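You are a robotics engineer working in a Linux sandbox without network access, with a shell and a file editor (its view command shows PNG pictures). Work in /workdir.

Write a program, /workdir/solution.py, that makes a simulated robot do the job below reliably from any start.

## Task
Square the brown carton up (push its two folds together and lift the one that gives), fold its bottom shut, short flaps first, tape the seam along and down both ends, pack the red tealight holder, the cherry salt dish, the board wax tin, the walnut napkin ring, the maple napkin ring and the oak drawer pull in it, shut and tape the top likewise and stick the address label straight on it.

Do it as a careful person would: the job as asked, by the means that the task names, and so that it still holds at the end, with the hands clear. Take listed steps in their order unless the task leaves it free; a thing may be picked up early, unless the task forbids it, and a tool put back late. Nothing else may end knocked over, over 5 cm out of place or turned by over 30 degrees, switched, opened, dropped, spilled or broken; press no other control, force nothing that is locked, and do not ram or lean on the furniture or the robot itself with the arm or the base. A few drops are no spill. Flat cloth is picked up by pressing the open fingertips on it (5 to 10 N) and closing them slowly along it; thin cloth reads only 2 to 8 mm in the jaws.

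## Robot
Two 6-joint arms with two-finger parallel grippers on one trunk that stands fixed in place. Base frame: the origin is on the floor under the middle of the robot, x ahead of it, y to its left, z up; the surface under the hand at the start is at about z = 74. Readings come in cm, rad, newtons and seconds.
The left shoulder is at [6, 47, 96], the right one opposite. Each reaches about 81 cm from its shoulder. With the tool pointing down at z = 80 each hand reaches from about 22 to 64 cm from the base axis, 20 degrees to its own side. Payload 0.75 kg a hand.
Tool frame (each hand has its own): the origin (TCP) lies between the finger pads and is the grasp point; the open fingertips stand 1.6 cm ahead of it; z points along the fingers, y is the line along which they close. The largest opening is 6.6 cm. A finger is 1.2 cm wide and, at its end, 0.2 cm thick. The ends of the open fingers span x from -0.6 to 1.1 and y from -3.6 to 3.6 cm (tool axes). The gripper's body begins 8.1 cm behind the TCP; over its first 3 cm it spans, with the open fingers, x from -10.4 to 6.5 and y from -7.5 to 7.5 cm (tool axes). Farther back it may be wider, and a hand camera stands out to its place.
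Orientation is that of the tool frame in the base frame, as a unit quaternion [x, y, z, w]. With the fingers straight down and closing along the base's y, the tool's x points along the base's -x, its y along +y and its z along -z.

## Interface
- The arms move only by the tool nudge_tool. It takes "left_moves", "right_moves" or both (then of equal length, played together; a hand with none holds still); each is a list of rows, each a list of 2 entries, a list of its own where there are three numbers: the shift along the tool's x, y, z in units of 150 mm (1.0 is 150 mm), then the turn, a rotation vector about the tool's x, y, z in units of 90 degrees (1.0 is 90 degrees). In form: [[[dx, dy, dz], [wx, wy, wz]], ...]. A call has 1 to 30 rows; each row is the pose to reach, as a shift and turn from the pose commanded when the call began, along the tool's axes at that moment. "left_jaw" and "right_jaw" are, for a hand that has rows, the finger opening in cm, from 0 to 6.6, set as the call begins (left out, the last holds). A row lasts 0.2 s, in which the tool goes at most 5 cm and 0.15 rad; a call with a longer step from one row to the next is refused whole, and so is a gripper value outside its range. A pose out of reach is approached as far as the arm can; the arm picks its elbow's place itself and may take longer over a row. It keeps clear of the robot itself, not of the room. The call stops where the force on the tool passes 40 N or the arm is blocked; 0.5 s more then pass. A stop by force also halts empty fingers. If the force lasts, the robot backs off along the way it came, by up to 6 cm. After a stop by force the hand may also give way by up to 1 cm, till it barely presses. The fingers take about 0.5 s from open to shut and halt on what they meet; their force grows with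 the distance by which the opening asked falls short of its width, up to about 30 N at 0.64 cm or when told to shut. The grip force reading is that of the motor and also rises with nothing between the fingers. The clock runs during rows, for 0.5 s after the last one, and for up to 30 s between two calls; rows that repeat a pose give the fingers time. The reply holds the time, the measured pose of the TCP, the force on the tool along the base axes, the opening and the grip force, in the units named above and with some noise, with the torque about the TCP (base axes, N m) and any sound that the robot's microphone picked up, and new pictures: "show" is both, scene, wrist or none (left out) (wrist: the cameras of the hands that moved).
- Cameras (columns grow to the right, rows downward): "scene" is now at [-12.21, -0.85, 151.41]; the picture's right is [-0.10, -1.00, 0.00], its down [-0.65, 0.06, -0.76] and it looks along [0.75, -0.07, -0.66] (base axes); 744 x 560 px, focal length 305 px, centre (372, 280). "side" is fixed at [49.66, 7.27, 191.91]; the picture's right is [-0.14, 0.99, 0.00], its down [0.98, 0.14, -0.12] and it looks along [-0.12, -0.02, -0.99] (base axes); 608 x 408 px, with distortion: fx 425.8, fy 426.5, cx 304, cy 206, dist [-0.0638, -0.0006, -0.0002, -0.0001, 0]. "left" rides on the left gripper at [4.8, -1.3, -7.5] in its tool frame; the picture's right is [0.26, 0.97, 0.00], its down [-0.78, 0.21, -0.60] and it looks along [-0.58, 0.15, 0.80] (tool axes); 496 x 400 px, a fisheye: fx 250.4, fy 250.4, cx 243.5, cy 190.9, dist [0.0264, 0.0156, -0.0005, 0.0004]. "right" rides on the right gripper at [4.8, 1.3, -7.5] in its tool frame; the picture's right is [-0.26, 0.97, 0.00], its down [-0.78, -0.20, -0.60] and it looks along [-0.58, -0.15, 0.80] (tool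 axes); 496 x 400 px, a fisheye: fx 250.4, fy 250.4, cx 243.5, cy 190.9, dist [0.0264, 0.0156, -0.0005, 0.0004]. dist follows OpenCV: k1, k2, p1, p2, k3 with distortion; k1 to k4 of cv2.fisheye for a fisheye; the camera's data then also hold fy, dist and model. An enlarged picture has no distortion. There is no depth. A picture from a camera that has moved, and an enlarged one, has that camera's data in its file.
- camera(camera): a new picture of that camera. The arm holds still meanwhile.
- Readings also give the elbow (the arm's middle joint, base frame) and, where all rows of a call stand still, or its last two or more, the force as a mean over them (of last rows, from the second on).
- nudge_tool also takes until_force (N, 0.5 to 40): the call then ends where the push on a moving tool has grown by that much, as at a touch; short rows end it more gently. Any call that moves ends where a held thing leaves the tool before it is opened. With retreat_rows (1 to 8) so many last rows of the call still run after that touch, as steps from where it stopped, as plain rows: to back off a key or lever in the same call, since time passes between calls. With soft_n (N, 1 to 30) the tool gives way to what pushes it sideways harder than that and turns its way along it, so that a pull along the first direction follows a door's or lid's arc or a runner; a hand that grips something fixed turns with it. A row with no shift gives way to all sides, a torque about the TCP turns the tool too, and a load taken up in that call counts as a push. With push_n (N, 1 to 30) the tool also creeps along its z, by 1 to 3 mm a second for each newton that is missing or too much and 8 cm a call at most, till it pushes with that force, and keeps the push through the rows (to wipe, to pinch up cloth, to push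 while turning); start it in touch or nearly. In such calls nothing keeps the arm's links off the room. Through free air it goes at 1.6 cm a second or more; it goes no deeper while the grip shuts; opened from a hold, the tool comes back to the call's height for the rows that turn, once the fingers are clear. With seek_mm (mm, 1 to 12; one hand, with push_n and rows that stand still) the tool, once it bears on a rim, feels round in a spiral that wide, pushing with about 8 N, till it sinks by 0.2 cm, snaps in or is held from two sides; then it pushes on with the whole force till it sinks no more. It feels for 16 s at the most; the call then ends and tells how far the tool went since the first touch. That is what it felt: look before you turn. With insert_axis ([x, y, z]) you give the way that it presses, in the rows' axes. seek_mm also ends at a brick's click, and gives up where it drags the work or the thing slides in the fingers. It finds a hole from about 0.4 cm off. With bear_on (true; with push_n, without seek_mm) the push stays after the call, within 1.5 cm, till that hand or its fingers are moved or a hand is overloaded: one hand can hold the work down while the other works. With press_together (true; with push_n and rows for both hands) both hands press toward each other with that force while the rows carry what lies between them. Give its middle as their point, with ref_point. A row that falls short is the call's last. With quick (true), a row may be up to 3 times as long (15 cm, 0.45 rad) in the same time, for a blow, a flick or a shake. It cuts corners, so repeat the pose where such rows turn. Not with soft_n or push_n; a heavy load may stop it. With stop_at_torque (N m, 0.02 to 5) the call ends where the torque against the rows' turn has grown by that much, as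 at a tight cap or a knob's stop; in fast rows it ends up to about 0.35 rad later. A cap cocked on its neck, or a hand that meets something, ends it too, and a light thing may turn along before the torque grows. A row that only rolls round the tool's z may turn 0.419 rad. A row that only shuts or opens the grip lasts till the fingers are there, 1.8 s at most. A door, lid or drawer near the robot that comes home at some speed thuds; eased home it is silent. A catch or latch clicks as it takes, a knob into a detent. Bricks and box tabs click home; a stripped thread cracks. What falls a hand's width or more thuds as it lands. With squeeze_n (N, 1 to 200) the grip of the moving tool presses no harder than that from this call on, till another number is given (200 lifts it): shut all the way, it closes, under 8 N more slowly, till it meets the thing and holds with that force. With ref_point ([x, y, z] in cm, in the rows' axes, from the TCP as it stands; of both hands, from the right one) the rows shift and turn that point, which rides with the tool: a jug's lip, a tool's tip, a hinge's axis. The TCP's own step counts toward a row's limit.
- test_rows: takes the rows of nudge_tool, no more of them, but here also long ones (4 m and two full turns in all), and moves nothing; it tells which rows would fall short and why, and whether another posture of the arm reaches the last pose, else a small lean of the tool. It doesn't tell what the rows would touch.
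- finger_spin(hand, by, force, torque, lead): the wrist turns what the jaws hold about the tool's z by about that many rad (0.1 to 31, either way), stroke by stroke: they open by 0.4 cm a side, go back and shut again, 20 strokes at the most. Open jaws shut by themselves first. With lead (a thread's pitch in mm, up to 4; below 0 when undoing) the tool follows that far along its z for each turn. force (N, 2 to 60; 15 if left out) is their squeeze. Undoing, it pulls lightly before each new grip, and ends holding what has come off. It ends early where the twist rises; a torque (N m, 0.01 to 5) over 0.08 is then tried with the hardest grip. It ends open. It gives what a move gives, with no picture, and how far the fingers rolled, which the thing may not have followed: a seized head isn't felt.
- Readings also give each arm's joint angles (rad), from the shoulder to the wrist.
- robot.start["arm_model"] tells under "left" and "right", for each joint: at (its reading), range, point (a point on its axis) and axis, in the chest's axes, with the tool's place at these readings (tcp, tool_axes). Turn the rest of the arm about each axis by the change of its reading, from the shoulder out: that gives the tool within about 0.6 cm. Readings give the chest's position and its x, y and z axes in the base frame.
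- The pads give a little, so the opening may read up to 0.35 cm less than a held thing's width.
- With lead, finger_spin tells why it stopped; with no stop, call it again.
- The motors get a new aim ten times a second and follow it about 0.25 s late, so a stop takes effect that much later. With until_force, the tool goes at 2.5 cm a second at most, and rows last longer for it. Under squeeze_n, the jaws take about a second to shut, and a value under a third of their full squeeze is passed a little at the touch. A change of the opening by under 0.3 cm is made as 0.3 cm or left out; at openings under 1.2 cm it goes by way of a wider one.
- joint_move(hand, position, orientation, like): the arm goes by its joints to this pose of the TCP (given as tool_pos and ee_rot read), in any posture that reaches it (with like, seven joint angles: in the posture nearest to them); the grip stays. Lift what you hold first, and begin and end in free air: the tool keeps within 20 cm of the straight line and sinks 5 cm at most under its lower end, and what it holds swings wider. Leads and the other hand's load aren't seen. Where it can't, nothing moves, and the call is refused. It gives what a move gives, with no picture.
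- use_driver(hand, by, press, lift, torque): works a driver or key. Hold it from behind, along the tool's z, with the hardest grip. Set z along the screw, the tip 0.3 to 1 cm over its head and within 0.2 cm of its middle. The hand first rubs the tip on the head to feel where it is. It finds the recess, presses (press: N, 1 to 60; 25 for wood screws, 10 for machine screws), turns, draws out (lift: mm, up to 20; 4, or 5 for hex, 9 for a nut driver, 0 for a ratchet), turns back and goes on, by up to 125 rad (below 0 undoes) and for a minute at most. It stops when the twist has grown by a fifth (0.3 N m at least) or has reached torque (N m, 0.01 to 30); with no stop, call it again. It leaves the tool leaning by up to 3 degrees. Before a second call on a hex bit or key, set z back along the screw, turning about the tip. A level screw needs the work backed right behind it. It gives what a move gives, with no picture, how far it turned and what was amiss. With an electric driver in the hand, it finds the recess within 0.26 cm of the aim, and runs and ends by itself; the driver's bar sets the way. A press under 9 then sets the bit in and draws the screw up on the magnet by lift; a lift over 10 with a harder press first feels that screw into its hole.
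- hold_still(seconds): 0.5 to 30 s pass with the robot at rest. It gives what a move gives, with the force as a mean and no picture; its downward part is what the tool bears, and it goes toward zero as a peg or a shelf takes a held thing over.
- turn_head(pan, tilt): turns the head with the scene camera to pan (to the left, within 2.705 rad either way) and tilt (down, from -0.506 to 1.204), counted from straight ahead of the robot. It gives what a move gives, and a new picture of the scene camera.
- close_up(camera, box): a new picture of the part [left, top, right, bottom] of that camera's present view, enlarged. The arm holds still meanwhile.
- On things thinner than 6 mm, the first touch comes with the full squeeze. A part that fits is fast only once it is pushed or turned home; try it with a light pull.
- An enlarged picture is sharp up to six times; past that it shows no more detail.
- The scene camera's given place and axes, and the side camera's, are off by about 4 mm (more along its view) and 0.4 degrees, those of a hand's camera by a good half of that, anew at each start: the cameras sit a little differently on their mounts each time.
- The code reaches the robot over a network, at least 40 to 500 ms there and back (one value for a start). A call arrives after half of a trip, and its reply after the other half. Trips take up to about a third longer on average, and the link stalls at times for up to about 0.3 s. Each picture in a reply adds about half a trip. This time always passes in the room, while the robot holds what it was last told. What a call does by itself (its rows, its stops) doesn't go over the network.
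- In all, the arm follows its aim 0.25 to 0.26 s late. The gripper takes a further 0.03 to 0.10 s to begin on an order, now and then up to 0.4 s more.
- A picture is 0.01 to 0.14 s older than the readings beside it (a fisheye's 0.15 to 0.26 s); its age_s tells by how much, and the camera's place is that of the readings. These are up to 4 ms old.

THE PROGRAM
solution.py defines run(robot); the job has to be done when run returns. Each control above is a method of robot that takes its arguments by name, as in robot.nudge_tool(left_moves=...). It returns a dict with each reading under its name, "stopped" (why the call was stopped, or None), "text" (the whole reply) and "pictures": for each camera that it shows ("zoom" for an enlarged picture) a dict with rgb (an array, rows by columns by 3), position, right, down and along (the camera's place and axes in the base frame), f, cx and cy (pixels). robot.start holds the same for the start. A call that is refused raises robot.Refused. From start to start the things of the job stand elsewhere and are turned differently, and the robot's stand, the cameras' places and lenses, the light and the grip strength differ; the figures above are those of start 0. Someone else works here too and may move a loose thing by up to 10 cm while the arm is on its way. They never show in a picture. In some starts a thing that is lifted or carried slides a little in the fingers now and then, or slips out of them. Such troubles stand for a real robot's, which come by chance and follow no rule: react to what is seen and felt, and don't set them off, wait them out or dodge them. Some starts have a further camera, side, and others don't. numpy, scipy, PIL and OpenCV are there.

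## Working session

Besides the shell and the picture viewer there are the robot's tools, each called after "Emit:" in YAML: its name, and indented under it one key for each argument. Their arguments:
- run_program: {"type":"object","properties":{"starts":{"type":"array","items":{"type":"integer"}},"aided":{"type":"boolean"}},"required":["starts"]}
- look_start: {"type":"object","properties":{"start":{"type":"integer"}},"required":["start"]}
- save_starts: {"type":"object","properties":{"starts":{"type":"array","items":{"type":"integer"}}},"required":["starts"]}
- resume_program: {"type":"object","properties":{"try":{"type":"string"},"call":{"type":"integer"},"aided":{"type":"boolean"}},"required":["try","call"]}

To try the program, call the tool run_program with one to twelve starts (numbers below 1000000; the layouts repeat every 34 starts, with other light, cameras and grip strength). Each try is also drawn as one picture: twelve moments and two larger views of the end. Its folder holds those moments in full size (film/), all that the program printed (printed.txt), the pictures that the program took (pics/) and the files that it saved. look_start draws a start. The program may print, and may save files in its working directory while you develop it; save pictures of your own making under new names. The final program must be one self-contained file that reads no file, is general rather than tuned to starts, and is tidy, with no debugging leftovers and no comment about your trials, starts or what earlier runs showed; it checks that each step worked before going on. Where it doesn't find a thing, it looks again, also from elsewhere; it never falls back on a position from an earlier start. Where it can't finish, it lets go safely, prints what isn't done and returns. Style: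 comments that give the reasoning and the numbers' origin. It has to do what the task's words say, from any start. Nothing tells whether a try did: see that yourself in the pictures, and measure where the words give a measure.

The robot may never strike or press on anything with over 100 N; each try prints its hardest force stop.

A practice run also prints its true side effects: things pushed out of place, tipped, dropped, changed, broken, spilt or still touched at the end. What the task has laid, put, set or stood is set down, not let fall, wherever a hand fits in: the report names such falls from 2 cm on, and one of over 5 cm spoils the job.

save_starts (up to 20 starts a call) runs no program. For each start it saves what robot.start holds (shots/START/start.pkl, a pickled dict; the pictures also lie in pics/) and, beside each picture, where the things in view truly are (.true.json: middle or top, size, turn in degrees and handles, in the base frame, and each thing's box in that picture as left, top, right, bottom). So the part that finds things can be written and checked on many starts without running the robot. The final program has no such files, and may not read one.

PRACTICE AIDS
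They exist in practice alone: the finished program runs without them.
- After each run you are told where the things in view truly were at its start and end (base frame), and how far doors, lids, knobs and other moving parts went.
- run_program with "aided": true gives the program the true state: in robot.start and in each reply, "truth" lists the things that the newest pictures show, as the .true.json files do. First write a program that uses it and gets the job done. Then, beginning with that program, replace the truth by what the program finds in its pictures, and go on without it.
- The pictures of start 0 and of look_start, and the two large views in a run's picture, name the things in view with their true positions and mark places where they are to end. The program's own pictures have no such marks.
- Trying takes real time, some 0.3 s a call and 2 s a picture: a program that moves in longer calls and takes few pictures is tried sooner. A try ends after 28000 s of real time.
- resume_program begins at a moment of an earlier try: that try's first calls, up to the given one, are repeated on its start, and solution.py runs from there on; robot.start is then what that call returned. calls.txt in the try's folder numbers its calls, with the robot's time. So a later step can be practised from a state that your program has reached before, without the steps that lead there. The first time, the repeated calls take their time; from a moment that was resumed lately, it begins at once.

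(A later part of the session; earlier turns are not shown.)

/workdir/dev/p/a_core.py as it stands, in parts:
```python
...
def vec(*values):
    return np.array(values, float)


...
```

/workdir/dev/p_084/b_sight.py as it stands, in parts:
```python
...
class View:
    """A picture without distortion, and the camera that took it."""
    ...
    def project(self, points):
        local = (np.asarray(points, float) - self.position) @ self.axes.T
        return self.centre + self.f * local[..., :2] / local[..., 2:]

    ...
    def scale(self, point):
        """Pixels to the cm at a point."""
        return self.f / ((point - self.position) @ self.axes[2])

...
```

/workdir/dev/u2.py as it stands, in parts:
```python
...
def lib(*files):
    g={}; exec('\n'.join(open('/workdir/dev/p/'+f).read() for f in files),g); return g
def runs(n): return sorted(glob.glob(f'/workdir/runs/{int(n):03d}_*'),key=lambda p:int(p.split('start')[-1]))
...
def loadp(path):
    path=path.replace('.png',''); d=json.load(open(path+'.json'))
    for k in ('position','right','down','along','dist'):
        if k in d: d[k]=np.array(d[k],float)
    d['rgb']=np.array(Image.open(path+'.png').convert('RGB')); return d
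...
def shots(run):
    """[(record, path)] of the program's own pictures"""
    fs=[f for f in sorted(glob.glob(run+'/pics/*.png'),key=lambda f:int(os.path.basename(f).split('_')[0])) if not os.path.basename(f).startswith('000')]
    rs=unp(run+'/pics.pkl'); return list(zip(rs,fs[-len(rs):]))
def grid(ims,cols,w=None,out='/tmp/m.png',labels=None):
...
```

```bash
cd /workdir; cat dev/u2.py; cat dev/p/x7.py; sed -n 1,155p dev/p/dev.py | head -120; ls runs/085_start3 | head -30
```

```text
"""helpers for runs of the new-style program"""
import sys,glob,json,os,pickle
sys.path.insert(0,'/workdir/dev/p')
import numpy as np, cv2
from PIL import Image
np.set_printoptions(precision=2, suppress=True, linewidth=200)
def lib(*files):
    g={}; exec('\n'.join(open('/workdir/dev/p/'+f).read() for f in files),g); return g
def runs(n): return sorted(glob.glob(f'/workdir/runs/{int(n):03d}_*'),key=lambda p:int(p.split('start')[-1]))
def sno(run): return int(run.split('start')[-1])
def loadp(path):
    path=path.replace('.png',''); d=json.load(open(path+'.json'))
    for k in ('position','right','down','along','dist'):
        if k in d: d[k]=np.array(d[k],float)
    d['rgb']=np.array(Image.open(path+'.png').convert('RGB')); return d
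def unp(f):
    out=[]
    with open(f,'rb') as fh:
        while True:
            try: out.append(pickle.load(fh))
            except EOFError: return out
def shots(run):
    """[(record, path)] of the program's own pictures"""
    fs=[f for f in sorted(glob.glob(run+'/pics/*.png'),key=lambda f:int(os.path.basename(f).split('_')[0])) if not os.path.basename(f).startswith('000')]
    rs=unp(run+'/pics.pkl'); return list(zip(rs,fs[-len(rs):]))
def grid(ims,cols,w=None,out='/tmp/m.png',labels=None):
    ims=[np.array(Image.open(i).convert('RGB')) if isinstance(i,str) else i for i in ims]
    ims=[np.dstack([i]*3) if i.ndim==2 else i for i in ims]
    if w: ims=[cv2.resize(i,(w,int(i.shape[0]*w/i.shape[1])),interpolation=cv2.INTER_AREA) for i in ims]
    H=max(i.shape[0] for i in ims); W=max(i.shape[1] for i in ims); o=np.zeros((H*((len(ims)+cols-1)//cols),W*cols,3),np.uint8)
    for k,i in enumerate(ims):
        i=np.ascontiguousarray(i.astype(np.uint8))
        if labels: cv2.putText(i,str(labels[k]),(3,15),0,0.5,(255,255,0),1,cv2.LINE_AA)
        o[k//cols*H:k//cols*H+i.shape[0],k%cols*W:k%cols*W+i.shape[1]]=i
    Image.fromarray(o).save(out)
def drops(bench):
    t = Taping(bench); body, right, gun, c = bench.body, bench.body.right, bench.gun, bench.carton; Dev.tag = 'drops'
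    _spot = bench.spot
    def spot(thing):
        try: _spot(thing)
        finally:
            g = Dev.truth.get('red tape gun'); log('   TRUTH', g and (g['centre'], g['yaw'], g['tilt'], g['handles']))
    bench.spot = spot
    for share in (0.35, 0.8, 0.0):
        try:
            bench.spot(gun); t.slide_gun(t.lifting_place()); t.grip_gun(t.HELD); t.lift_gun()
            a = right.aim; b = t.holding(c.top + 16 * c.e - 16 * c.n + 4 * Z, gun_axes(75, c.e))
            mid = lambda s: (a[0] + (b[0] - a[0]) * s, a[1] @ spin(spin_of(a[1].T @ b[1]) * s))
            body.go(right, mid(share), step=2.5, twist=0.06)
            log('DROP', share)
            with suppress(Halted): body.go(right, mid(share + 0.15), step=1.5, twist=0.06, hold=3, right_jaw=3.2)
            body.jaws(right, 0)
            t.return_gun(); log('BACK', Dev.n, cstr())
        except Trouble as x:
            log_trouble(x); break
def run(robot):
    bench = drive(robot, last='tape1', tries=3)
    try: drops(bench); bench.draw_back()
    except Exception:
        import traceback; log('CRASH', traceback.format_exc())


# ================================ development only ================================
import pickle, glob, time, os
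from PIL import Image
np.set_printoptions(precision=2, suppress=True, linewidth=200)
def log(*a):
    with open('log.txt', 'a') as f: print(*a, file=f)
class Dev:
    shots = [(-12.6, -5.4)]; n = 0; seen = {}; truth = {}; body = None
_call = Body.call
def call(self, control, **k):
    Dev.body = self
    r = _call(self, control, **k); Dev.n += 1
    if r.get('truth'): Dev.truth = {t['name']: t for t in r['truth']}; Dev.seen.update(Dev.truth)
    if r.get('stopped'): log(f'  [{Dev.n}] stopped:', r['stopped'][:160])
    for l in r['text'].splitlines():
        if 'out of reach' in l: log(f'  [{Dev.n}]', l[:200])
    if r.get('pictures'):
        with open('pics.pkl', 'ab') as f:
            pickle.dump(dict(n=Dev.n, reading={k: v for k, v in self.reading.items() if k not in ('pictures', 'text', 'truth', 'arm_model')}, truth=dict(Dev.seen), now=list(Dev.truth)), f)
    return r
Body.call = call
def st(tag='', hands='lr', tr=None):
    b = Dev.body; f = lambda v: ','.join(f'{x:.1f}' for x in v); o = f'[{Dev.n}] {tag}'
    for arm in b.arms:
        if arm.name[0] in hands: o += f' | {arm.name[0]} tip={f(b.tip(arm))} e={f(b.lag(arm))} F={",".join("%.0f" % x for x in b.reading[arm.name + "_force"])} w={b.opening(arm)}'
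    log(o + (' | ' + trs(tr) if tr else ''))
def trs(keys='all'):
    o = []
    for n, t in Dev.truth.items():
        if n == 'brown carton': o.insert(0, f'C {t["centre"]} yaw {t["yaw"]:.0f} tilt {t["tilt"]}')
        elif 'now' in t: o.append(''.join(w[0] for w in n[13:].replace(" flap", "").replace("bottom", "B").replace("top", "T").split()) + f'={t["now"]:.0f}')
    return ' '.join(sorted(x for x in o if keys == 'all' or x[0] == 'C' or x[:2] in keys.split()))
def save(job, tag):
    st0 = job.body.start; job.body.start = {k: v for k, v in st0.items() if k != 'arm_model'}
    rb = job.body.robot; rd = job.body.reading; job.body.robot = None; job.body.reading = {k: v for k, v in rd.items() if k not in ('pictures', 'arm_model')}
    def flat(o, memo={}): return o
    import copyreg, io
    class P(pickle.Pickler):
        def reducer_override(s, o):
            if type(o).__name__ in CLASSES and not isinstance(o, type): return (eval, (f"__import__('types').SimpleNamespace(cls_='{type(o).__name__}')",), o.__dict__)
            return NotImplemented
    with open(f'ck_{tag}.pkl', 'wb') as f: P(f).dump((job, Dev.n, Dev.seen))
    job.body.robot = rb; job.body.reading = rd; log(f'== {tag} at call {Dev.n}')
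CLASSES = ('Body', 'Arm', 'Bench', 'Carton', 'Thing', 'FingerShot', 'View')
def revive(o, memo):
    if id(o) in memo: return memo[id(o)]
    if hasattr(o, 'cls_'):
        n = memo[id(o)] = object.__new__(globals()[o.cls_]); n.__dict__.update({k: revive(v, memo) for k, v in o.__dict__.items() if k != 'cls_'}); return n
    if type(o) in (list, tuple): return type(o)(revive(v, memo) for v in o)
    if type(o) is dict: return {k: revive(v, memo) for k, v in o.items()}
    return o
def restore(robot, run, tag):
    """run: glob of run folders; the checkpoint whose truth is nearest to robot.start's is taken"""
    now = {t['name']: t for t in robot.start.get('truth') or []}; best = []
    for f in sorted(glob.glob(f'/workdir/runs/{run}*/ck_{tag}.pkl')):
        raw, n, seen = pickle.load(open(f, 'rb')); rd = raw.body.reading
        d = sum(np.abs(np.subtract(t['centre'], seen[k]['centre'])).sum() for k, t in now.items() if k in seen and 'centre' in t)
        d += sum(np.abs(np.subtract(rd[k], robot.start[k])).sum() for k in ('left_tool_pos', 'right_tool_pos') if k in robot.start)
        best.append((round(d, 1), -len(best), f, raw, n, seen))
    d, _, f, raw, Dev.n, Dev.seen = min(best, key=lambda b: b[:2]); log('restored', f, d)
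    Dev.start = int(f.split('start')[-1].split('/')[0].split('_')[0])
    job = revive(raw, {}); job.body.robot = robot; Dev.body = job.body
    return job
_plan = Body.plan
def plan(self, ways, *a):
    rows = _plan(self, ways, *a); Dev.rows = [{arm.name: r[arm] for arm in r} for r in rows]; return rows
Body.plan = plan
_move = Body.move
def move(self, *a, **k):
    try: _move(self, *a, **k)
    finally:
        with open('moves.pkl', 'ab') as f:
            pickle.dump(dict(n=Dev.n, rows=getattr(Dev, 'rows', None), hold=k.get('hold', 0), tag=getattr(Dev, 'tag', ''), zero={a.name: a.errors for a in self.arms}, load={a.name: a.load for a in self.arms},
                             reading={k: v for k, v in self.reading.items() if k not in ('pictures', 'text', 'truth', 'arm_model')}), f)
Body.move = move
def ctruth():
    t = Dev.seen['brown carton']; return vec(*t['centre'][:2], t['yaw'])
def log_seen(c):
    t = Dev.seen.get('brown carton', {}); log(f'  [{Dev.n}] seen', c.state[:4].round(1), c.state[4:8].round(), f'fit {c.fit:.2f}', trs())
def log_fold(job, tag):
    l, r = job.corners(); t = Dev.seen['brown carton']
    log(f'  [{Dev.n}] {tag}: h {l[2]-74:.2f},{r[2]-74:.2f} span {np.linalg.norm(r-l):.2f}', f"lw {Dev.seen['brown carton left wall']['now']:.0f}/{t['tilt']:.0f} yaw {t['yaw']:.0f}")

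def cpose():
    """true carton: tube middle, e, n (standing only)"""
    c = Dev.seen['brown carton']; a = rad(c['yaw']); u = vec(np.cos(a), np.sin(a), 0); e = u if u[0] > 0 else -u
    b = Dev.truth.get('brown carton back wall')
    if b is not None and 'brown carton' in Dev.truth: m = (vec(*c['centre']) + vec(*b['centre'])) / 2
    else: m = vec(*c['centre']) + 8.17 * left_of(u) * (1 if c['centre'][2] > 83 else -1)
    return m, e, left_of(e)
def cstr():
    m, e, n = cpose(); return f'C {m[0]:.1f},{m[1]:.1f},{m[2]-74:.1f} y{azimuth(e):.0f} t{Dev.seen["brown carton"]["tilt"]:.0f} w{Dev.seen["brown carton left wall"]["now"]:.0f}'
def fstr(end=None):
    if end is None: end = 'bottom' if Dev.seen['brown carton']['centre'][2] > 83 else 'top'
    return end[0] + ' ' + ' '.join(f'{w[0]}{Dev.truth.get(f"brown carton {w} {end} flap", {}).get("now", np.nan):.0f}' for w in ('left', 'right', 'front', 'back'))
def f1(v): return ','.join(f'{x:.1f}' for x in v)
def log_hand(step, tag, *arms):
    b = step.body
    log(f'  [{Dev.n}] {tag}:', *[f'{a.name[0]} lag {f1(b.lag(a))} w {b.opening(a)} |' for a in arms], cstr())
def log_flaps(step, tag):
    b = step.body; log(f'  [{Dev.n}] {tag}:', fstr(), '| lag', *[f1(b.lag(a)) for a in b.arms], cstr())
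def log_gun(step, tag):
    b = step.body; g = Dev.seen['red tape gun']; C = vec(*g['centre']); H = vec(*g['handles'][0]); u = unit(C - H)
    p, R = b.pose(b.right); w = unit(np.cross(u, R[:, 1])); a = turn(w, 10.25) @ u; r = C + 14 * a + 5.1 * np.cross(w, a)
    m, e, n = cpose(); top = m + 5.2 * Z; d = r - top; v = p + R @ b.right.push_at - top
    log(f'  [{Dev.n}] {tag}: roller {d@e:.1f},{d@n:.1f},{d[2]:.1f} rigid {v@e:.1f},{v@n:.1f},{v[2]:.1f} p{deg(np.arctan2(-a[2], a@e)):.0f} lean {deg(np.arcsin(a@n)):.0f} lag {f1(b.lag(b.right))} w {b.opening(b.right)} M {np.dot(b.reading["right_moment"], n):.2f} H {f1(R.T @ (H - p))}', ','.join(b.heard), fstr()[-7:], cstr()[:-7])
def log_goods(step):
    m, e, n = cpose()
    log('    ', *[f"{k.split()[-2][:4]}({d@e:.1f},{d@n:.1f},{t['foot_top_z'][0]-74:.1f})t{t['tilt']:.0f}" for k in Packing.SLOTS if k in Dev.seen for t in [Dev.seen[k]] for d in [vec(*t['centre']) - m] if np.linalg.norm(d) < 13], cstr())
def log_label(step, tag):
    t = Dev.seen['address label']; m, e, n = cpose(); d = vec(*t['centre']) - m - 5.2 * Z; b = step.body
    log(f'  [{Dev.n}] {tag}: label {d@e:.1f},{d@n:.1f},{d[2]:.1f} yaw {wrap(t["yaw"]-azimuth(e)-90,180):.0f} tilt {t["tilt"]} lag {f1(b.lag(b.right))} w {b.opening(b.right)}', cstr())
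def log_seen(c):
    log(f'  [{Dev.n}] seen', f1(c.state[:4]), c.state[4:8].round().astype(int), f'fit {c.fit:.2f} |', cstr(), fstr())
NAMES = 'seen square stand tape1 over shunt spread p1 p2 p3 p4 p5 pack tape2 home label'.split()
def log_trouble(t):
    import traceback
    log('RETRY', f'[{Dev.n}]', t, [f.name for f in traceback.extract_tb(t.__traceback__)][1:6]); st('x'); log(cstr(), fstr())
calls.txt
ck_seen.pkl
ck_square.pkl
ck_stand.pkl
ck_tape1.pkl
film
film.png
log.txt
moves.pkl
pics
pics.pkl
places.txt
printed.txt
solution.py
views.pkl
```

```bash
cd /workdir; sed -n 1,75p dev/p/b_sight.py; sed -n 120,155p dev/p/dev.py
```

```text
# ---------------------------------------------------------------------------------------------
# Pictures
# ---------------------------------------------------------------------------------------------

class View:
    """A picture without distortion, and the camera that took it."""

    def __init__(self, picture, mount=np.zeros(6)):
        self.rgb = np.asarray(picture['rgb'], np.float32)
        self.size = vec(*self.rgb.shape[1::-1])
        self.f, self.centre = picture['f'], vec(picture['cx'], picture['cy'])
        self.given = vec(*picture['position']), np.array(
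            [picture['right'], picture['down'], picture['along']], float)
        self.tinted = None
        self.remount(mount)

    def remount(self, mount):
        """Corrects the camera by a shift and a rotation vector in its own axes."""
        position, axes = self.given
        self.position, self.axes = position + mount[:3] @ axes, spin(mount[3:]).T @ axes

    def carried(self, read, true):
        """Moves the camera along with a hand, from that hand's read pose to its true one."""
        R = true[1] @ read[1].T
        self.position, self.axes = true[0] + R @ (self.position - read[0]), self.axes @ R.T
        return self

    def project(self, points):
        local = (np.asarray(points, float) - self.position) @ self.axes.T
        return self.centre + self.f * local[..., :2] / local[..., 2:]

    def rays(self, pixels):
        flat = (np.asarray(pixels, float) - self.centre) / self.f
        return flat @ self.axes[:2] + self.axes[2]

    def onto(self, pixels, z):
        """Where these pixels lie if they show something at that height."""
        rays = self.rays(pixels)
        return self.position + rays * (z - self.position[2]) / rays[..., 2:]

    def scale(self, point):
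        """Pixels to the cm at a point."""
        return self.f / ((point - self.position) @ self.axes[2])

    def tints(self):
        """Each pixel's tint (see Thing). Most of a picture of the work top is wood or card."""
        if self.tinted is None:
            tone = np.log(blurred(self.rgb, 1.0) + 10)
            tone = np.dstack([tone[..., 0] - tone[..., 1], tone[..., 2] - tone[..., 1], tone[..., 1]])
            wooden = (tone[..., 0] > 0.03) & (tone[..., 0] < 0.3) & (tone[..., 1] < -0.12)
            self.tinted = tone - np.median(tone[wooden] if wooden.any() else tone[0], axis=0)
        return self.tinted

    def shows(self, pixels, margin=2):
        return np.all((pixels >= margin) & (pixels <= self.size - 1 - margin), axis=-1)


def sample(image, pixels):
    """The image's values at any array of (column, row)."""
    pixels = np.asarray(pixels, np.float32)
    flat = pixels.reshape(-1, 2)
    padded = np.resize(flat, (len(flat) // 512 + 1, 512, 2))  # remap wants a modest 2-D map
    values = cv2.remap(image, padded, None, cv2.INTER_LINEAR, borderMode=cv2.BORDER_REPLICATE)
    return values.reshape(-1, *image.shape[2:])[:len(flat)].reshape(
        pixels.shape[:-1] + image.shape[2:])


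def blurred(image, sigma):
    return cv2.GaussianBlur(image, (0, 0), sigma)


def peaks(strength, steps):
    """For each row: the step of its highest value, refined by a parabola, and that value."""
    log('RETRY', f'[{Dev.n}]', t, [f.name for f in traceback.extract_tb(t.__traceback__)][1:6]); st('x'); log(cstr(), fstr())
def drive(robot, first=None, last='label', run='*', tries=4):
    """runs the steps from `first` (restored from the checkpoint before it) to `last`"""
    import traceback
    globals()['ATTEMPTS'] = tries
    try:
        i = NAMES.index(first or 'seen')
        bench = restore(robot, run, NAMES[i - 1]) if i else Bench(Body(robot)); Dev.body = bench.body
        job = Job(bench); names = [n for n in NAMES if n not in NAMES[7:13 - len(bench.goods)]]
        todo = [(n, s) for n, s in zip(names, job.steps) if i <= NAMES.index(n) <= NAMES.index(last)]
        def wrapped(name, f):
            def g():
                Dev.tag = name; f(); save(bench, name)
                if name == 'seen': open('places.txt', 'w').write(repr(dict(front=float(bench.front), back=float(bench.back), **{t.name: [round(float(v), 2) for v in t.place] for t in [bench.gun, bench.board, bench.label] + bench.goods})))
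            return g
        job.steps = [(what, wrapped(n, f)) for n, (what, f) in todo]; job.run()
        return bench
    except Exception: log('CRASH', traceback.format_exc())

def log_shot(step, tag, arm, points, margin):
    log_view(step, tag, step.bench.view(points, margin) if arm is None else step.bench.hand_view(arm, points, margin))
def log_view(step, tag, v):
    with open('views.pkl', 'ab') as f:
        pickle.dump(dict(n=Dev.n, tag=tag, step=Dev.tag, rgb=v.rgb.astype(np.uint8), position=v.position, right=v.axes[0], down=v.axes[1], along=v.axes[2], f=v.f, cx=v.centre[0], cy=v.centre[1], truth=dict(Dev.seen),
                         carton=(step.carton.state, step.carton.height), places={t.name: t.place for t in step.bench.goods + [step.bench.gun, step.bench.label]}, poses=[step.body.pose(a) for a in step.body.arms]), f)
def log_side(step, tag):
    b = step.body; p, R = b.pose(b.right); pt = p + R @ b.right.push_at
    if 'side' in b.start['pictures']:
        w = View(b.start['pictures']['side']); log_view(step, 'side ' + tag, View(step.bench.close_up('side', w.size, w.project(pt[None]), 10 * w.scale(pt))))
    log_shot(step, 'scene ' + tag, None, pt + 3 * Z, 10)
def _safe(f):
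    def g(*a, **k):
        try: return f(*a, **k)
        except Exception as x: log('  logfail', f.__name__, repr(x)); return ''
    return g
for _n in [n for n in globals() if n.startswith('log_') or n in ('cstr', 'fstr', 'st')]: globals()[_n] = _safe(globals()[_n])
```

```bash
cd /workdir/dev; cat > /tmp/f1.py <<'E'
from u2 import *
g=lib('a_core.py','b_sight.py','c_things.py'); globals().update(g)
# collect pictures with a fallen gun
out=[]
for run in runs(85)+runs(84):
    for r,f in shots(run):
        t=r['truth'].get('red tape gun')
        if not t or 'red tape gun' not in r['now'] or 'zoom' not in f: continue
        if t['tilt']>20 and t['centre'][2]<90 and r['reading']['right_gripper_width']>4:
            out.append((run,r['n'],f,t))
for run,n,f,t in out:
    d=loadp(f); print(run[-12:],n,os.path.basename(f),d['position'].round(),round(d['f']),t['centre'],t['yaw'],t['tilt'],t['handles'],t['size'])
pickle.dump(out,open('/tmp/fallen.pkl','wb'))
E
PYTHONPATH=. python3 /tmp/f1.py
```

```text
Traceback (most recent call last):
  File "/tmp/f1.py", line 1, in <module>
    from u2 import *
  File "/workdir/dev/u2.py", line 4, in <module>
    import numpy as np, cv2
ModuleNotFoundError: No module named 'cv2'
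```

```bash
cd /workdir/dev; export PYTHONPATH=.:$PYTHONPATH; python3 /tmp/f1.py
```

```text
s/085_start3 244 289_zoom.png [ 24. -35. 107.] 116 [49.6, -40.5, 76.8] 166.0 176 [[58.2, -44.5, 76.2]] [30.7, 12.5, 5.8]
/085_start13 176 214_zoom.png [ 38. -37. 108.] 116 [57.3, -23.5, 76.7] 65.0 176 [[51.8, -31.2, 76.1]] [30.7, 12.5, 5.8]
/085_start13 236 278_zoom.png [ 38. -37. 108.] 116 [57.3, -23.5, 76.7] 65.0 176 [[51.8, -31.2, 76.1]] [30.7, 12.5, 5.8]
/085_start13 246 289_zoom.png [ 38. -37. 108.] 116 [57.3, -23.5, 76.7] 65.0 176 [[51.8, -31.2, 76.1]] [30.7, 12.5, 5.8]
/085_start15 266 312_zoom.png [ 34. -44. 108.] 116 [66.2, -60.4, 78.9] 110.0 90 [[69.4, -69.2, 77.2]] [30.7, 12.5, 5.8]
/085_start16 201 241_zoom.png [ 29. -38. 107.] 116 [50.2, -34.5, 82.7] 175.0 90 [[55.1, -35.0, 90.8]] [30.7, 12.5, 5.8]
/085_start18 241 282_zoom.png [ 25. -34. 107.] 158 [45.8, -38.1, 76.7] 166.0 176 [[54.5, -42.0, 76.1]] [30.7, 12.5, 5.8]
/085_start23 269 316_zoom.png [ 35. -44. 108.] 116 [53.9, -37.5, 76.7] 28.0 175 [[44.9, -40.4, 76.1]] [30.7, 12.5, 5.8]
/085_start25 199 238_zoom.png [ 29. -37. 108.] 116 [55.0, -39.2, 78.9] 164.0 90 [[64.0, -41.7, 77.2]] [30.7, 12.5, 5.8]
/085_start26 206 246_zoom.png [ 37. -36. 108.] 116 [68.0, -34.1, 78.9] 170.0 90 [[77.2, -35.7, 77.2]] [30.7, 12.5, 5.8]
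```

```bash
cd /workdir/dev; export PYTHONPATH=.:$PYTHONPATH; cat > /tmp/f1.py <<'E'
from u2 import *
g=lib('a_core.py','b_sight.py','c_things.py'); globals().update(g)
out=[]
for run in runs(85)+runs(84):
    for r,f in shots(run):
        t=r['truth'].get('red tape gun')
        if not t or 'zoom' not in f: continue
        d=loadp(f)
        if d['position'][2]<130 or d['position'][0]>10: continue
        if t['tilt']>20 and t['centre'][2]<90 and r['reading']['right_gripper_width']>4:
            out.append((run,r['n'],f,t))
            print(run[-12:],r['n'],os.path.basename(f),round(d['f']),'red tape gun' in r['now'],t['centre'],t['yaw'],t['tilt'],t['handles'],np.round(r['reading']['right_tool_pos']))
pickle.dump(out,open('/tmp/fallen.pkl','wb'))
E
python3 /tmp/f1.py
```

```text
/085_start13 181 219_zoom.png 1101 False [57.3, -23.5, 76.7] 65.0 176 [[51.8, -31.2, 76.1]] [ 25. -44. 104.]
/085_start13 183 221_zoom.png 1219 False [57.3, -23.5, 76.7] 65.0 176 [[51.8, -31.2, 76.1]] [ 25. -44. 104.]
/085_start13 194 234_zoom.png 1226 False [57.3, -23.5, 76.7] 65.0 176 [[51.8, -31.2, 76.1]] [ 25. -44. 104.]
/085_start13 195 235_zoom.png 1737 False [57.3, -23.5, 76.7] 65.0 176 [[51.8, -31.2, 76.1]] [ 25. -44. 104.]
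/085_start13 196 236_zoom.png 1124 False [57.3, -23.5, 76.7] 65.0 176 [[51.8, -31.2, 76.1]] [ 25. -44. 104.]
/085_start13 198 238_zoom.png 721 False [57.3, -23.5, 76.7] 65.0 176 [[51.8, -31.2, 76.1]] [ 25. -44. 104.]
/085_start13 206 246_zoom.png 1101 False [57.3, -23.5, 76.7] 65.0 176 [[51.8, -31.2, 76.1]] [ 25. -44. 104.]
/085_start13 208 248_zoom.png 1226 False [57.3, -23.5, 76.7] 65.0 176 [[51.8, -31.2, 76.1]] [ 25. -44. 104.]
/085_start13 219 261_zoom.png 1219 False [57.3, -23.5, 76.7] 65.0 176 [[51.8, -31.2, 76.1]] [ 25. -44. 104.]
/085_start13 220 262_zoom.png 1737 False [57.3, -23.5, 76.7] 65.0 176 [[51.8, -31.2, 76.1]] [ 25. -44. 104.]
/085_start13 221 263_zoom.png 1124 False [57.3, -23.5, 76.7] 65.0 176 [[51.8, -31.2, 76.1]] [ 25. -44. 104.]
/085_start13 223 265_zoom.png 721 False [57.3, -23.5, 76.7] 65.0 176 [[51.8, -31.2, 76.1]] [ 25. -44. 104.]
/085_start13 231 273_zoom.png 1737 False [57.3, -23.5, 76.7] 65.0 176 [[51.8, -31.2, 76.1]] [ 25. -44. 104.]
/085_start13 232 274_zoom.png 1124 False [57.3, -23.5, 76.7] 65.0 176 [[51.8, -31.2, 76.1]] [ 25. -44. 104.]
/085_start13 234 276_zoom.png 721 False [57.3, -23.5, 76.7] 65.0 176 [[51.8, -31.2, 76.1]] [ 25. -44. 104.]
/085_start13 241 284_zoom.png 1737 False [57.3, -23.5, 76.7] 65.0 176 [[51.8, -31.2, 76.1]] [ 25. -44. 104.]
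/085_start13 242 285_zoom.png 1124 False [57.3, -23.5, 76.7] 65.0 176 [[51.8, -31.2, 76.1]] [ 25. -44. 104.]
/085_start13 244 287_zoom.png 721 False [57.3, -23.5, 76.7] 65.0 176 [[51.8, -31.2, 76.1]] [ 25. -44. 104.]
```

```bash
cd /workdir/dev; export PYTHONPATH=.:$PYTHONPATH; cat > /tmp/f1.py <<'E'
from u2 import *
g=lib('a_core.py','b_sight.py','c_things.py'); globals().update(g)
out=[]
for run in runs(85):
    S=shots(run); t=S[-1][0]['truth']['red tape gun']
    if t['tilt']<20: continue
    for r,f in S[-5:]:
        d=loadp(f)
        print(run[-12:],r['n'],os.path.basename(f),round(d['f']),d['position'].round(),'red tape gun' in r['now'],r['truth']['red tape gun']['centre'])
        if d['position'][2]>130 and round(d['f'])<900: out.append((run,r['n'],f,t))
pickle.dump(out,open('/tmp/fallen.pkl','wb'))
ims=[]
for run,n,f,t in out:
    v=View(loadp(f)); c=v.project(vec(*t['centre'])); s=v.scale(vec(*t['centre']))*22
    M=np.array([[400/(2*s),0,200-c[0]*400/(2*s)],[0,400/(2*s),200-c[1]*400/(2*s)]])
    ims.append(cv2.warpAffine(v.rgb,M,(400,400),flags=cv2.INTER_CUBIC).clip(0,255))
grid(ims,4,labels=[o[0][-8:] for o in out])
E
python3 /tmp/f1.py | tail -16
```

```text
/085_start18 241 282_zoom.png 158 [ 25. -34. 107.] True [45.8, -38.1, 76.7]
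/085_start23 252 298_zoom.png 1654 [-13.  -0. 151.] True [45.1, -36.3, 76.9]
/085_start23 264 311_zoom.png 1777 [-13.  -0. 151.] True [54.1, -37.6, 76.7]
/085_start23 265 312_zoom.png 1123 [-13.  -0. 151.] True [54.1, -37.7, 76.7]
/085_start23 267 314_zoom.png 718 [-13.  -0. 151.] True [54.0, -37.5, 76.7]
/085_start23 269 316_zoom.png 116 [ 35. -44. 108.] True [53.9, -37.5, 76.7]
/085_start25 182 219_zoom.png 1618 [-13.   0. 151.] True [44.4, -28.4, 76.9]
/085_start25 194 232_zoom.png 1618 [-13.   0. 151.] True [55.0, -39.2, 78.9]
/085_start25 195 233_zoom.png 1042 [-13.   0. 151.] True [55.0, -39.2, 78.9]
/085_start25 197 235_zoom.png 669 [-13.   0. 151.] True [55.0, -39.2, 78.9]
/085_start25 199 238_zoom.png 116 [ 29. -37. 108.] True [55.0, -39.2, 78.9]
/085_start26 189 228_zoom.png 1759 [-13.  -0. 151.] True [52.7, -28.2, 76.9]
/085_start26 201 241_zoom.png 1759 [-13.  -0. 151.] False [68.0, -34.1, 78.9]
/085_start26 202 242_zoom.png 1124 [-13.  -0. 151.] False [68.0, -34.1, 78.9]
/085_start26 204 244_zoom.png 718 [-13.  -0. 151.] False [68.0, -34.1, 78.9]
/085_start26 206 246_zoom.png 116 [ 37. -36. 108.] True [68.0, -34.1, 78.9]
```

View /tmp/m.png

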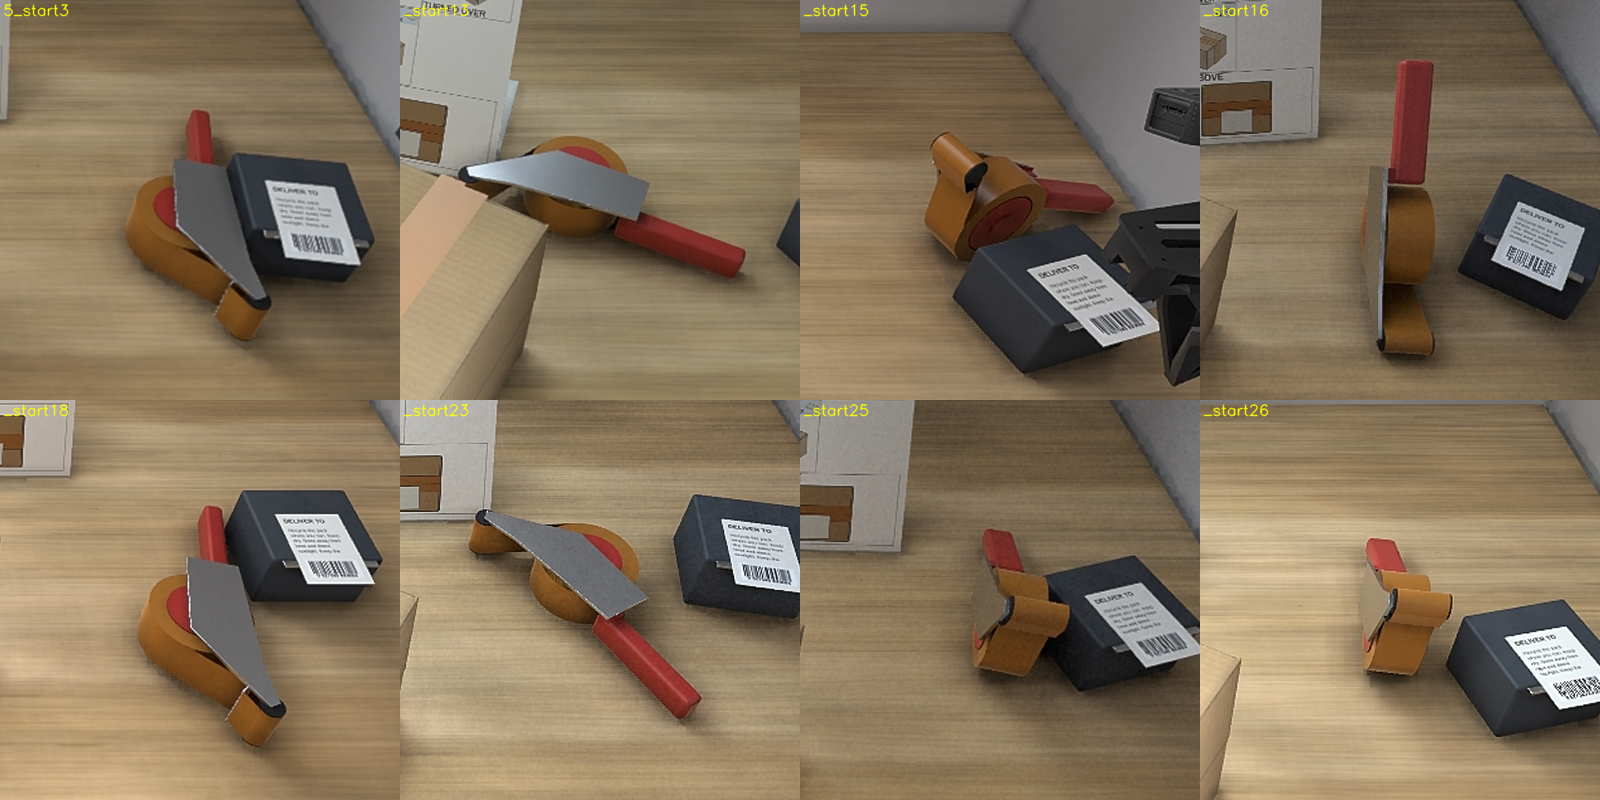

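```bash
cd /workdir/dev; cp -r p p_085; cat mock4.py; cat p/g_fold.py
```

```text
"""kinematic dry run of the whole job: python3 mock4.py [layouts] ; W=x,y,yaw env forces the work place"""
from u2 import *
import traceback,re; from lay2 import allthings
FILES=sorted(f for f in os.listdir('/workdir/dev/p') if f[1]=='_' and f.endswith('.py'))
g=lib(*FILES); globals().update(g)
for k in set(re.findall(r'\b(log\w*)\(',''.join(open('/workdir/dev/p/'+f).read() for f in FILES)))-{'log1p'}: g[k]=lambda *a,**k:''
class Dev: shots=[]; seen={'red tape gun':{'centre':0}}
g['Dev']=Dev
SKIP=('hands','reach','rise','fly','run','roll','go','move','plan','shift','jaws','<listcomp>','<genexpr>','press','release','arc','posture','swing')
def where(st): return [f.name for f in st if f.filename=='<string>' and f.name not in SKIP][-1:]
class MB(Body):
    def __init__(s):
        s.left,s.right=s.arms=Arm('left',1),Arm('right',-1); s.heard=[]; s.reading={'right_grasp_force':float(os.environ.get('G',21))}; s.held=5; s.rec=[]; s.tag=''; s.w={'left':6.6,'right':6.6}; s.calls=0
        for a in s.arms: a.q=a.posture(*park(a),like=np.zeros(6),bend=1); a.aim=park(a)+(NONE,); a.sent=a.chain(a.q)[:2]
    def call(s,c,**k): s.calls+=1; return dict(stopped=None,text='')
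    def joints(s,a): return a.q,NONE
    def angles(s,a): return a.q
    def opening(s,a): return max(s.w[a.name],{"tape1":2.17*(a.name=='right'),"tape2":2.17*(a.name=='right'),"home":2.17,"pack":s.held,"stand":.3}.get(s.tag,0))
    def move(s,*a,**k):
        for h in s.w: s.w[h]=k.get(h+'_jaw',s.w[h])
        return Body.move(s,*a,**k)
    def plan(s,ways,*a):
        rows=Body.plan(s,ways,*a); tag=s.tag+'.'+''.join(where(traceback.extract_stack()))
        for r in rows: s.rec.append((tag,{a:(r[a][1:3] if a in r else (a.aim,a.q))+(s.w[a.name],a.torques(r[a][2])[0][1]*(r[a][3][1]<0) if a in r and a.load else 0) for a in s.arms},list(r),s.bench.carton,s.gone[:]))
        return rows
def fake(n):
    T=allthings(n); B=Bench(MB()); B.body.bench=B; B.body.gone=[]; B.front=28 if n in (1,5,8,9) or n>11 else 23.5; B.back=72
    pl=lambda k,off=vec(0,0,0),d=0:np.r_[(vec(*T[k]['centre'])+about_z(rad(T[k]['yaw']))@off)[:2],T[k]['yaw']+d]
    for w in B.goods: w.place=pl(w.name) if w.name in T else vec(99,99,0)
    B.board.place=pl('order board') if 'order board' in T else np.r_[np.mean([w.place[:2] for w in B.goods if w.place[0]<99],axis=0),T['red tealight holder']['yaw']+90]
    B.label.place=pl('address label',d=90); B.gun.place=pl('red tape gun',vec(3.5,.9,0)) if 'red tape gun' in T else vec(B.label.place[0]-6,B.label.place[1]+20,0)
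    if os.path.exists(f'/workdir/dev/fronts/{n}'):
        d=eval(open(f'/workdir/dev/fronts/{n}').read()); B.front,B.back=d['front'],d['back']
        for t in [B.gun,B.board,B.label]+B.goods: t.place=vec(*d[t.name])
    B.carton=Carton(list(pl('brown carton',8*X))+FLAT); B.spot=B.spot_ware=B.hand_view=lambda *a,**k:None; B.see_carton=lambda *a,**k:Edges(None)
    B.all=B.goods[:]; return B
Squaring.feel_table=lambda s:(s.reach(s.fold_poses(s.carton,(.6,1.8),10),left_jaw=0,right_jaw=0),s.hands([s.fold_poses(s.carton,(.6,1.8),.3)]),1)
Squaring.squeeze=lambda s,h:(s.hands([s.fold_poses(s.carton,(0,0),.3)]),1)
_pick=Packing.pick
def pick(s,ware,*a): s.body.held=np.ptp(ware.solid[:,0]); s.body.gone.append(ware); return _pick(s,ware,*a)
Packing.pick=pick
class Edges:
    view=None
    def __init__(s,v): pass
g['Edges']=Edges; Thing.traced=lambda s,*a:(s.place,1); Taping.measure_gun=lambda s:None; Taping.seam_taped=Taping.end_taped=lambda *a:True; Folding.short_flaps_down=lambda s:True; Taping.slide_home=lambda s:(s.slide_gun(s.home,2),s.bench.retire(s.right)); Labelling.inspect=lambda s:0
def panel_gap(c,P):
    q=c.panels(); a,b=q[:,1]-q[:,0],q[:,3]-q[:,0]; d=P[:,None]-q[:,0]
    s=np.clip((d*a).sum(-1)/(a*a).sum(-1),0,1); t=np.clip((d*b).sum(-1)/(b*b).sum(-1),0,1)
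    return np.linalg.norm(d-s[...,None]*a-t[...,None]*b,axis=-1).min()-0.17
def report(B,lim=dict(room=0.7,hands=1.4,lim=3,q5=-1,deck=1.0,table=1.0,wall=2,tau=-0.5,box=1.5)):
    out={}
    for tag,row,moved,c,gone in B.body.rec:
        P={}
        for a,((p,R,F),q,w,tau) in row.items():
            el,wr=a.chain(q)[2:4]; P[a]=np.r_[p+hand_points(w)@R.T,[el+(wr-el)*t-3*Z for t in np.linspace(0,1,8)]]
            o=out.setdefault(tag,{k:99 for k in lim})
            if a in moved:
                skip=gone+([B.gun] if tag[:4] in('tape','home') and a.name=='right' and 'flaps' not in tag else [])+([B.label] if tag=='label.take' else [])
                new=dict(room=min([t.distance(P[a]).min() for t in [B.gun,B.label]+B.all if t not in skip]+[(B.back+.5*(P[a][:,2]-74)-P[a][:,0]+99*(P[a][:,1]>25)+99*(P[a][:,1]<-30)).min()]),
                    deck=np.maximum(P[a][:,0]-18,P[a][:,2]-83).min(),table=P[a][16:,2].min()-74,lim=deg(np.minimum(q-a.LOW,a.HIGH-q)).min(),q5=deg(abs(q[4])),wall=P[a][:,1].min()-B.label.place[1]+16,tau=11-tau,
                    box=panel_gap(c,P[a]) if ('retire' in tag or 'sw_' in tag or (tag[:4]=='pack' and (p[2]>90 or 'pick' in tag))) and tag[:5] not in('squar','stand') else 99)
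                for k in new: o[k]=min(o[k],new[k])
        a,b=P.values(); o['hands']=min(o['hands'],np.linalg.norm(a[:,None]-b,axis=2).min())
    return '; '.join(t[:14]+' '+' '.join(f'{k}={v:.1f}' for k,v in o.items() if v<lim[k]) for t,o in out.items() if any(v<lim[k] for k,v in o.items()))
def dry(n,W=None,only=None):
    B=fake(n); e=''; Ws=[]
    wp=Turning.free_place
    def place(s,*u,**k): Ws.append(list(W) if W else wp(s,*u,**k)); return Ws[-1]
    Turning.free_place=place; G=[]; g['log']=lambda *a:G.append(a[2].tolist()) if a[0] in('  gun','  label at') else 0
    for tag,(_,f) in list(zip('seen square stand tape1 over shunt spread pack pack pack pack pack pack tape2 home label'.split(),Job(B).steps))[1:]:
        B.body.tag=tag
        try: f()
        except Trouble as t:
            e+=f' !{tag}.{"".join(where(traceback.extract_tb(t.__traceback__)))}: {t}'
            for a in B.body.arms: a.q=a.posture(*park(a),like=np.zeros(6),bend=1); a.aim=park(a)+(NONE,); a.sent=a.chain(a.q)[:2]; a.load=[]
            if tag in('square','stand','over'): break
    Turning.free_place=wp
    return f'{n} {np.array(Ws).ravel().round().astype(int).tolist()} gun{G[:1]} lab{G[-1][1:]} {report(B)}{e}'.replace('. ',' ')
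if __name__=='__main__':
    from multiprocessing import Pool
    with Pool(2) as p:
        for r in p.imap(dry,[int(a) for a in sys.argv[1:]] or range(34)): print(r)


# ---------------------------------------------------------------------------------------------
# Folding the flaps at the carton's upper end
# ---------------------------------------------------------------------------------------------

def on_flap(angle, radius, force=0):
    """A fingertip on the outer face of a flap: (inward, up) from the crease, and the flap's push."""
    along = vec(np.sin(rad(angle)), np.cos(rad(angle)))
    out = vec(-along[1], along[0])
    return radius * along + CARD * out, force * out


def in_air(inward, up):
    return vec(inward, up), vec(0, 0)


class Folding(Step):
    """Opposite flaps are always pushed at once, since the carton is too light to stay put."""

    def at_short_flaps(self, spot, push, leans):
        """Left hand at the near flap, right hand at the far one, each leaning outward.

        They also lean to their own sides, from tips on the other side of the seam, so that their
        bodies pass between the long flaps.
        """
        carton, poses = self.carton, []
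        for side, lean in zip((-1, 1), leans):
            out, aside = side * carton.e, side * carton.n
            point = (carton.top + (LENGTH / 2 + CARD / 2 - spot[0]) * out + 2.5 * aside
                     + (spot[1] - 0.6) * Z)
            poses.append(tip_at(point, frame_zx(leaning((-aside, 15), (out, lean)), -aside),
                                push[1] * Z - push[0] * out))
        return poses

    def at_long_flaps(self, spot, push, lean):
        """Each hand at the long flap on its side, leaning outward, with its block outside."""
        carton, poses = self.carton, []
        for out, block_side in ((carton.n, carton.n), (-carton.n, 0.6 * carton.e - carton.n)):
            point = carton.top + (WIDTH / 2 + CARD / 2 - spot[0]) * out + (spot[1] - 0.2) * Z
            poses.append(tip_at(point, frame_zx(leaning((out, lean)), -block_side),
                                push[1] * Z - push[0] * out))
        return poses

    def aside(self, poses, by, up):
        return [(pose[0] + side * by * self.carton.n + up * Z, pose[1]) for pose, side in zip(poses, (1, -1))]

    def spread_long_flaps(self):
        """Bends the long flaps out and down, which makes room for the hand that packs."""
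        self.reach(self.at_long_flaps(*in_air(-2, 16), 15), left_jaw=0, right_jaw=0)
        self.hands([self.at_long_flaps(*in_air(2.5, up), 12) for up in (10.5, 6.3)], step=2)
        self.hands([self.at_long_flaps(*in_air(*spot), 10)
                    for spot in ((-2, 6.3), (-5, 4.5), (-6.5, 2), (-6.5, 0.3))], step=1)
        self.body.wait(3)
        self.hands([self.at_long_flaps(*in_air(*spot), 12) for spot in ((-5, 4), (-3, 9), (-6, 15))], step=2)
        self.bench.retire()
        self.bench.carton = self.carton.changed([4, 6], -45)
        self.bench.see_carton(shape=[4, 5, 6, 7], arm=self.left)
        if self.carton.flaps[LONG].max() > -30:
            raise Trouble('a long flap has sprung back')

    def fold_short_flaps(self):
        """A crease springs back by up to 60 degrees, so the flaps go well into the carton."""
        start = in_air(-2.8 + min(0, 6.3 * np.sin(rad(self.carton.flaps[SHORT].min()))), 6.3)
        poses = self.at_short_flaps(*start, (15, -8))
        self.reach(self.aside(poses, 16, 7), left_jaw=0, right_jaw=0)
        self.hands([self.aside(poses, 4, 2.5), poses], step=2.5)
        for angle, radius, force, leans in ((-3, 6.3, 0, (15, -8)), (10, 6.3, 8, (15, -3)),
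                                            (35, 6.3, 7, (16, 5)), (65, 6.2, 7, (18, 12)),
                                            (90, 5.6, 7, (18, 14)), (115, 5, 6, (10, 9)),
                                            (138, 4.6, 6, (3, 3)), (149, 4.4, 7, (0, 0))):
            self.hands([self.at_short_flaps(*on_flap(angle, radius, force), leans)], step=1)
            log_flaps(self, f'short {angle}')
        self.body.wait(4)
        self.hands([self.at_short_flaps(*in_air(*spot), leans) for spot, leans in (
            ((3.5, -1), (5, 3)), ((3, 5), (10, 3)), ((3, 9.5), (15, -8)))], step=1.5)
        self.hands([self.aside([arm.aim for arm in self.body.arms], by, up) for by, up in ((5, 2.5), (13, 6))])
        log_flaps(self, 'short free')

    def short_flaps_down(self):
        self.bench.carton = self.carton.changed([5, 7], 88)
        edges = self.bench.see_carton()
        for flap in SHORT:
            down, up = (max(self.carton.flap_fit(edges, flap, angle) for angle in angles)
                        for angles in (range(76, 125, 4), range(-20, 60, 4)))
            log(f'  flap {flap} down {down:.2f} up {up:.2f}')
            if up > down + 0.1:
                self.bench.carton = self.carton.changed(4 + flap, 0)
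        return self.carton.flaps[SHORT].min() > 0

    def fold_long_flaps(self):
        first = min(self.carton.flaps[LONG].min(), 0)
        outside = on_flap(first, 6.5)[0] + vec(-3.2, 0)
        self.reach(self.at_long_flaps(*in_air(outside[0] - 1, 16), 32))
        self.hands([self.at_long_flaps(*in_air(*outside), 32)], step=2.5)

        def push(*stages, **options):
            self.hands([self.at_long_flaps(*on_flap(angle, 6.4, force), 32) for angle, force in stages],
                       step=1, **options)
            log_flaps(self, f'long {stages[-1]}')

        push((first, 0), (first + 12, 4), (max(first + 30, 0), 7))
        # At 25 degrees they meet the edges of short flaps that aren't quite level, and have to
        # wedge them down. The hands stay 1 cm farther apart than aimed, or 3 if that hasn't worked.
        for force in (8, 13, 18, 23):
            push((35, force), hold=2)
            if (self.body.lag(self.left) - self.body.lag(self.right)) @ self.carton.n < 1.8:
                break
        else:
            push((first, 0))
            raise Trouble('the long flaps jam on the short ones')
        push((60, 8), (80, 8), (91, 10))
        self.body.wait(6)
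        self.hands([self.at_long_flaps(*in_air(*spot), 30) for spot in ((4.5, 4), (2, 8), (-4, 13))], step=2)
        self.bench.carton = self.carton.changed([4, 6], 52)

    def hold_shut(self):
        """The open left hand comes down astride the seam before the long flaps have sprung back far."""
        carton, body = self.carton, self.body
        R = frame_zy(-Z + 0.15 * carton.e, carton.n)
        spot = carton.top - 4 * carton.e
        self.bench.retire(self.right)
        self.fly(self.left, tip_at(spot + 9 * Z, R), left_jaw=6.6)
        log_flaps(self, 'above')
        body.go(self.left, [tip_at(spot + 4.5 * Z, R), tip_at(spot + 0.5 * Z, R, 6 * Z), tip_at(spot, R, 15 * Z)],
                step=1)
        log_flaps(self, 'held'); log_hand(self, 'held', self.left)
        self.bench.carton = carton.changed([3, 4, 5, 6, 7], 90)
        self.bench.see_carton(least=0.25)  # the hand hides some of its edges, and tape may hide the seam

    def shut(self):
        self.bench.retire()
        self.bench.see_carton(shape=[4, 5, 6, 7], arm=self.left)
        if self.carton.flaps[LONG].max() < 25:  # else an earlier attempt has got beyond this
            self.fold_short_flaps()
            if not self.short_flaps_down():
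                raise Trouble('a short flap has stayed up')
        self.fold_long_flaps()
        self.hold_shut()
```

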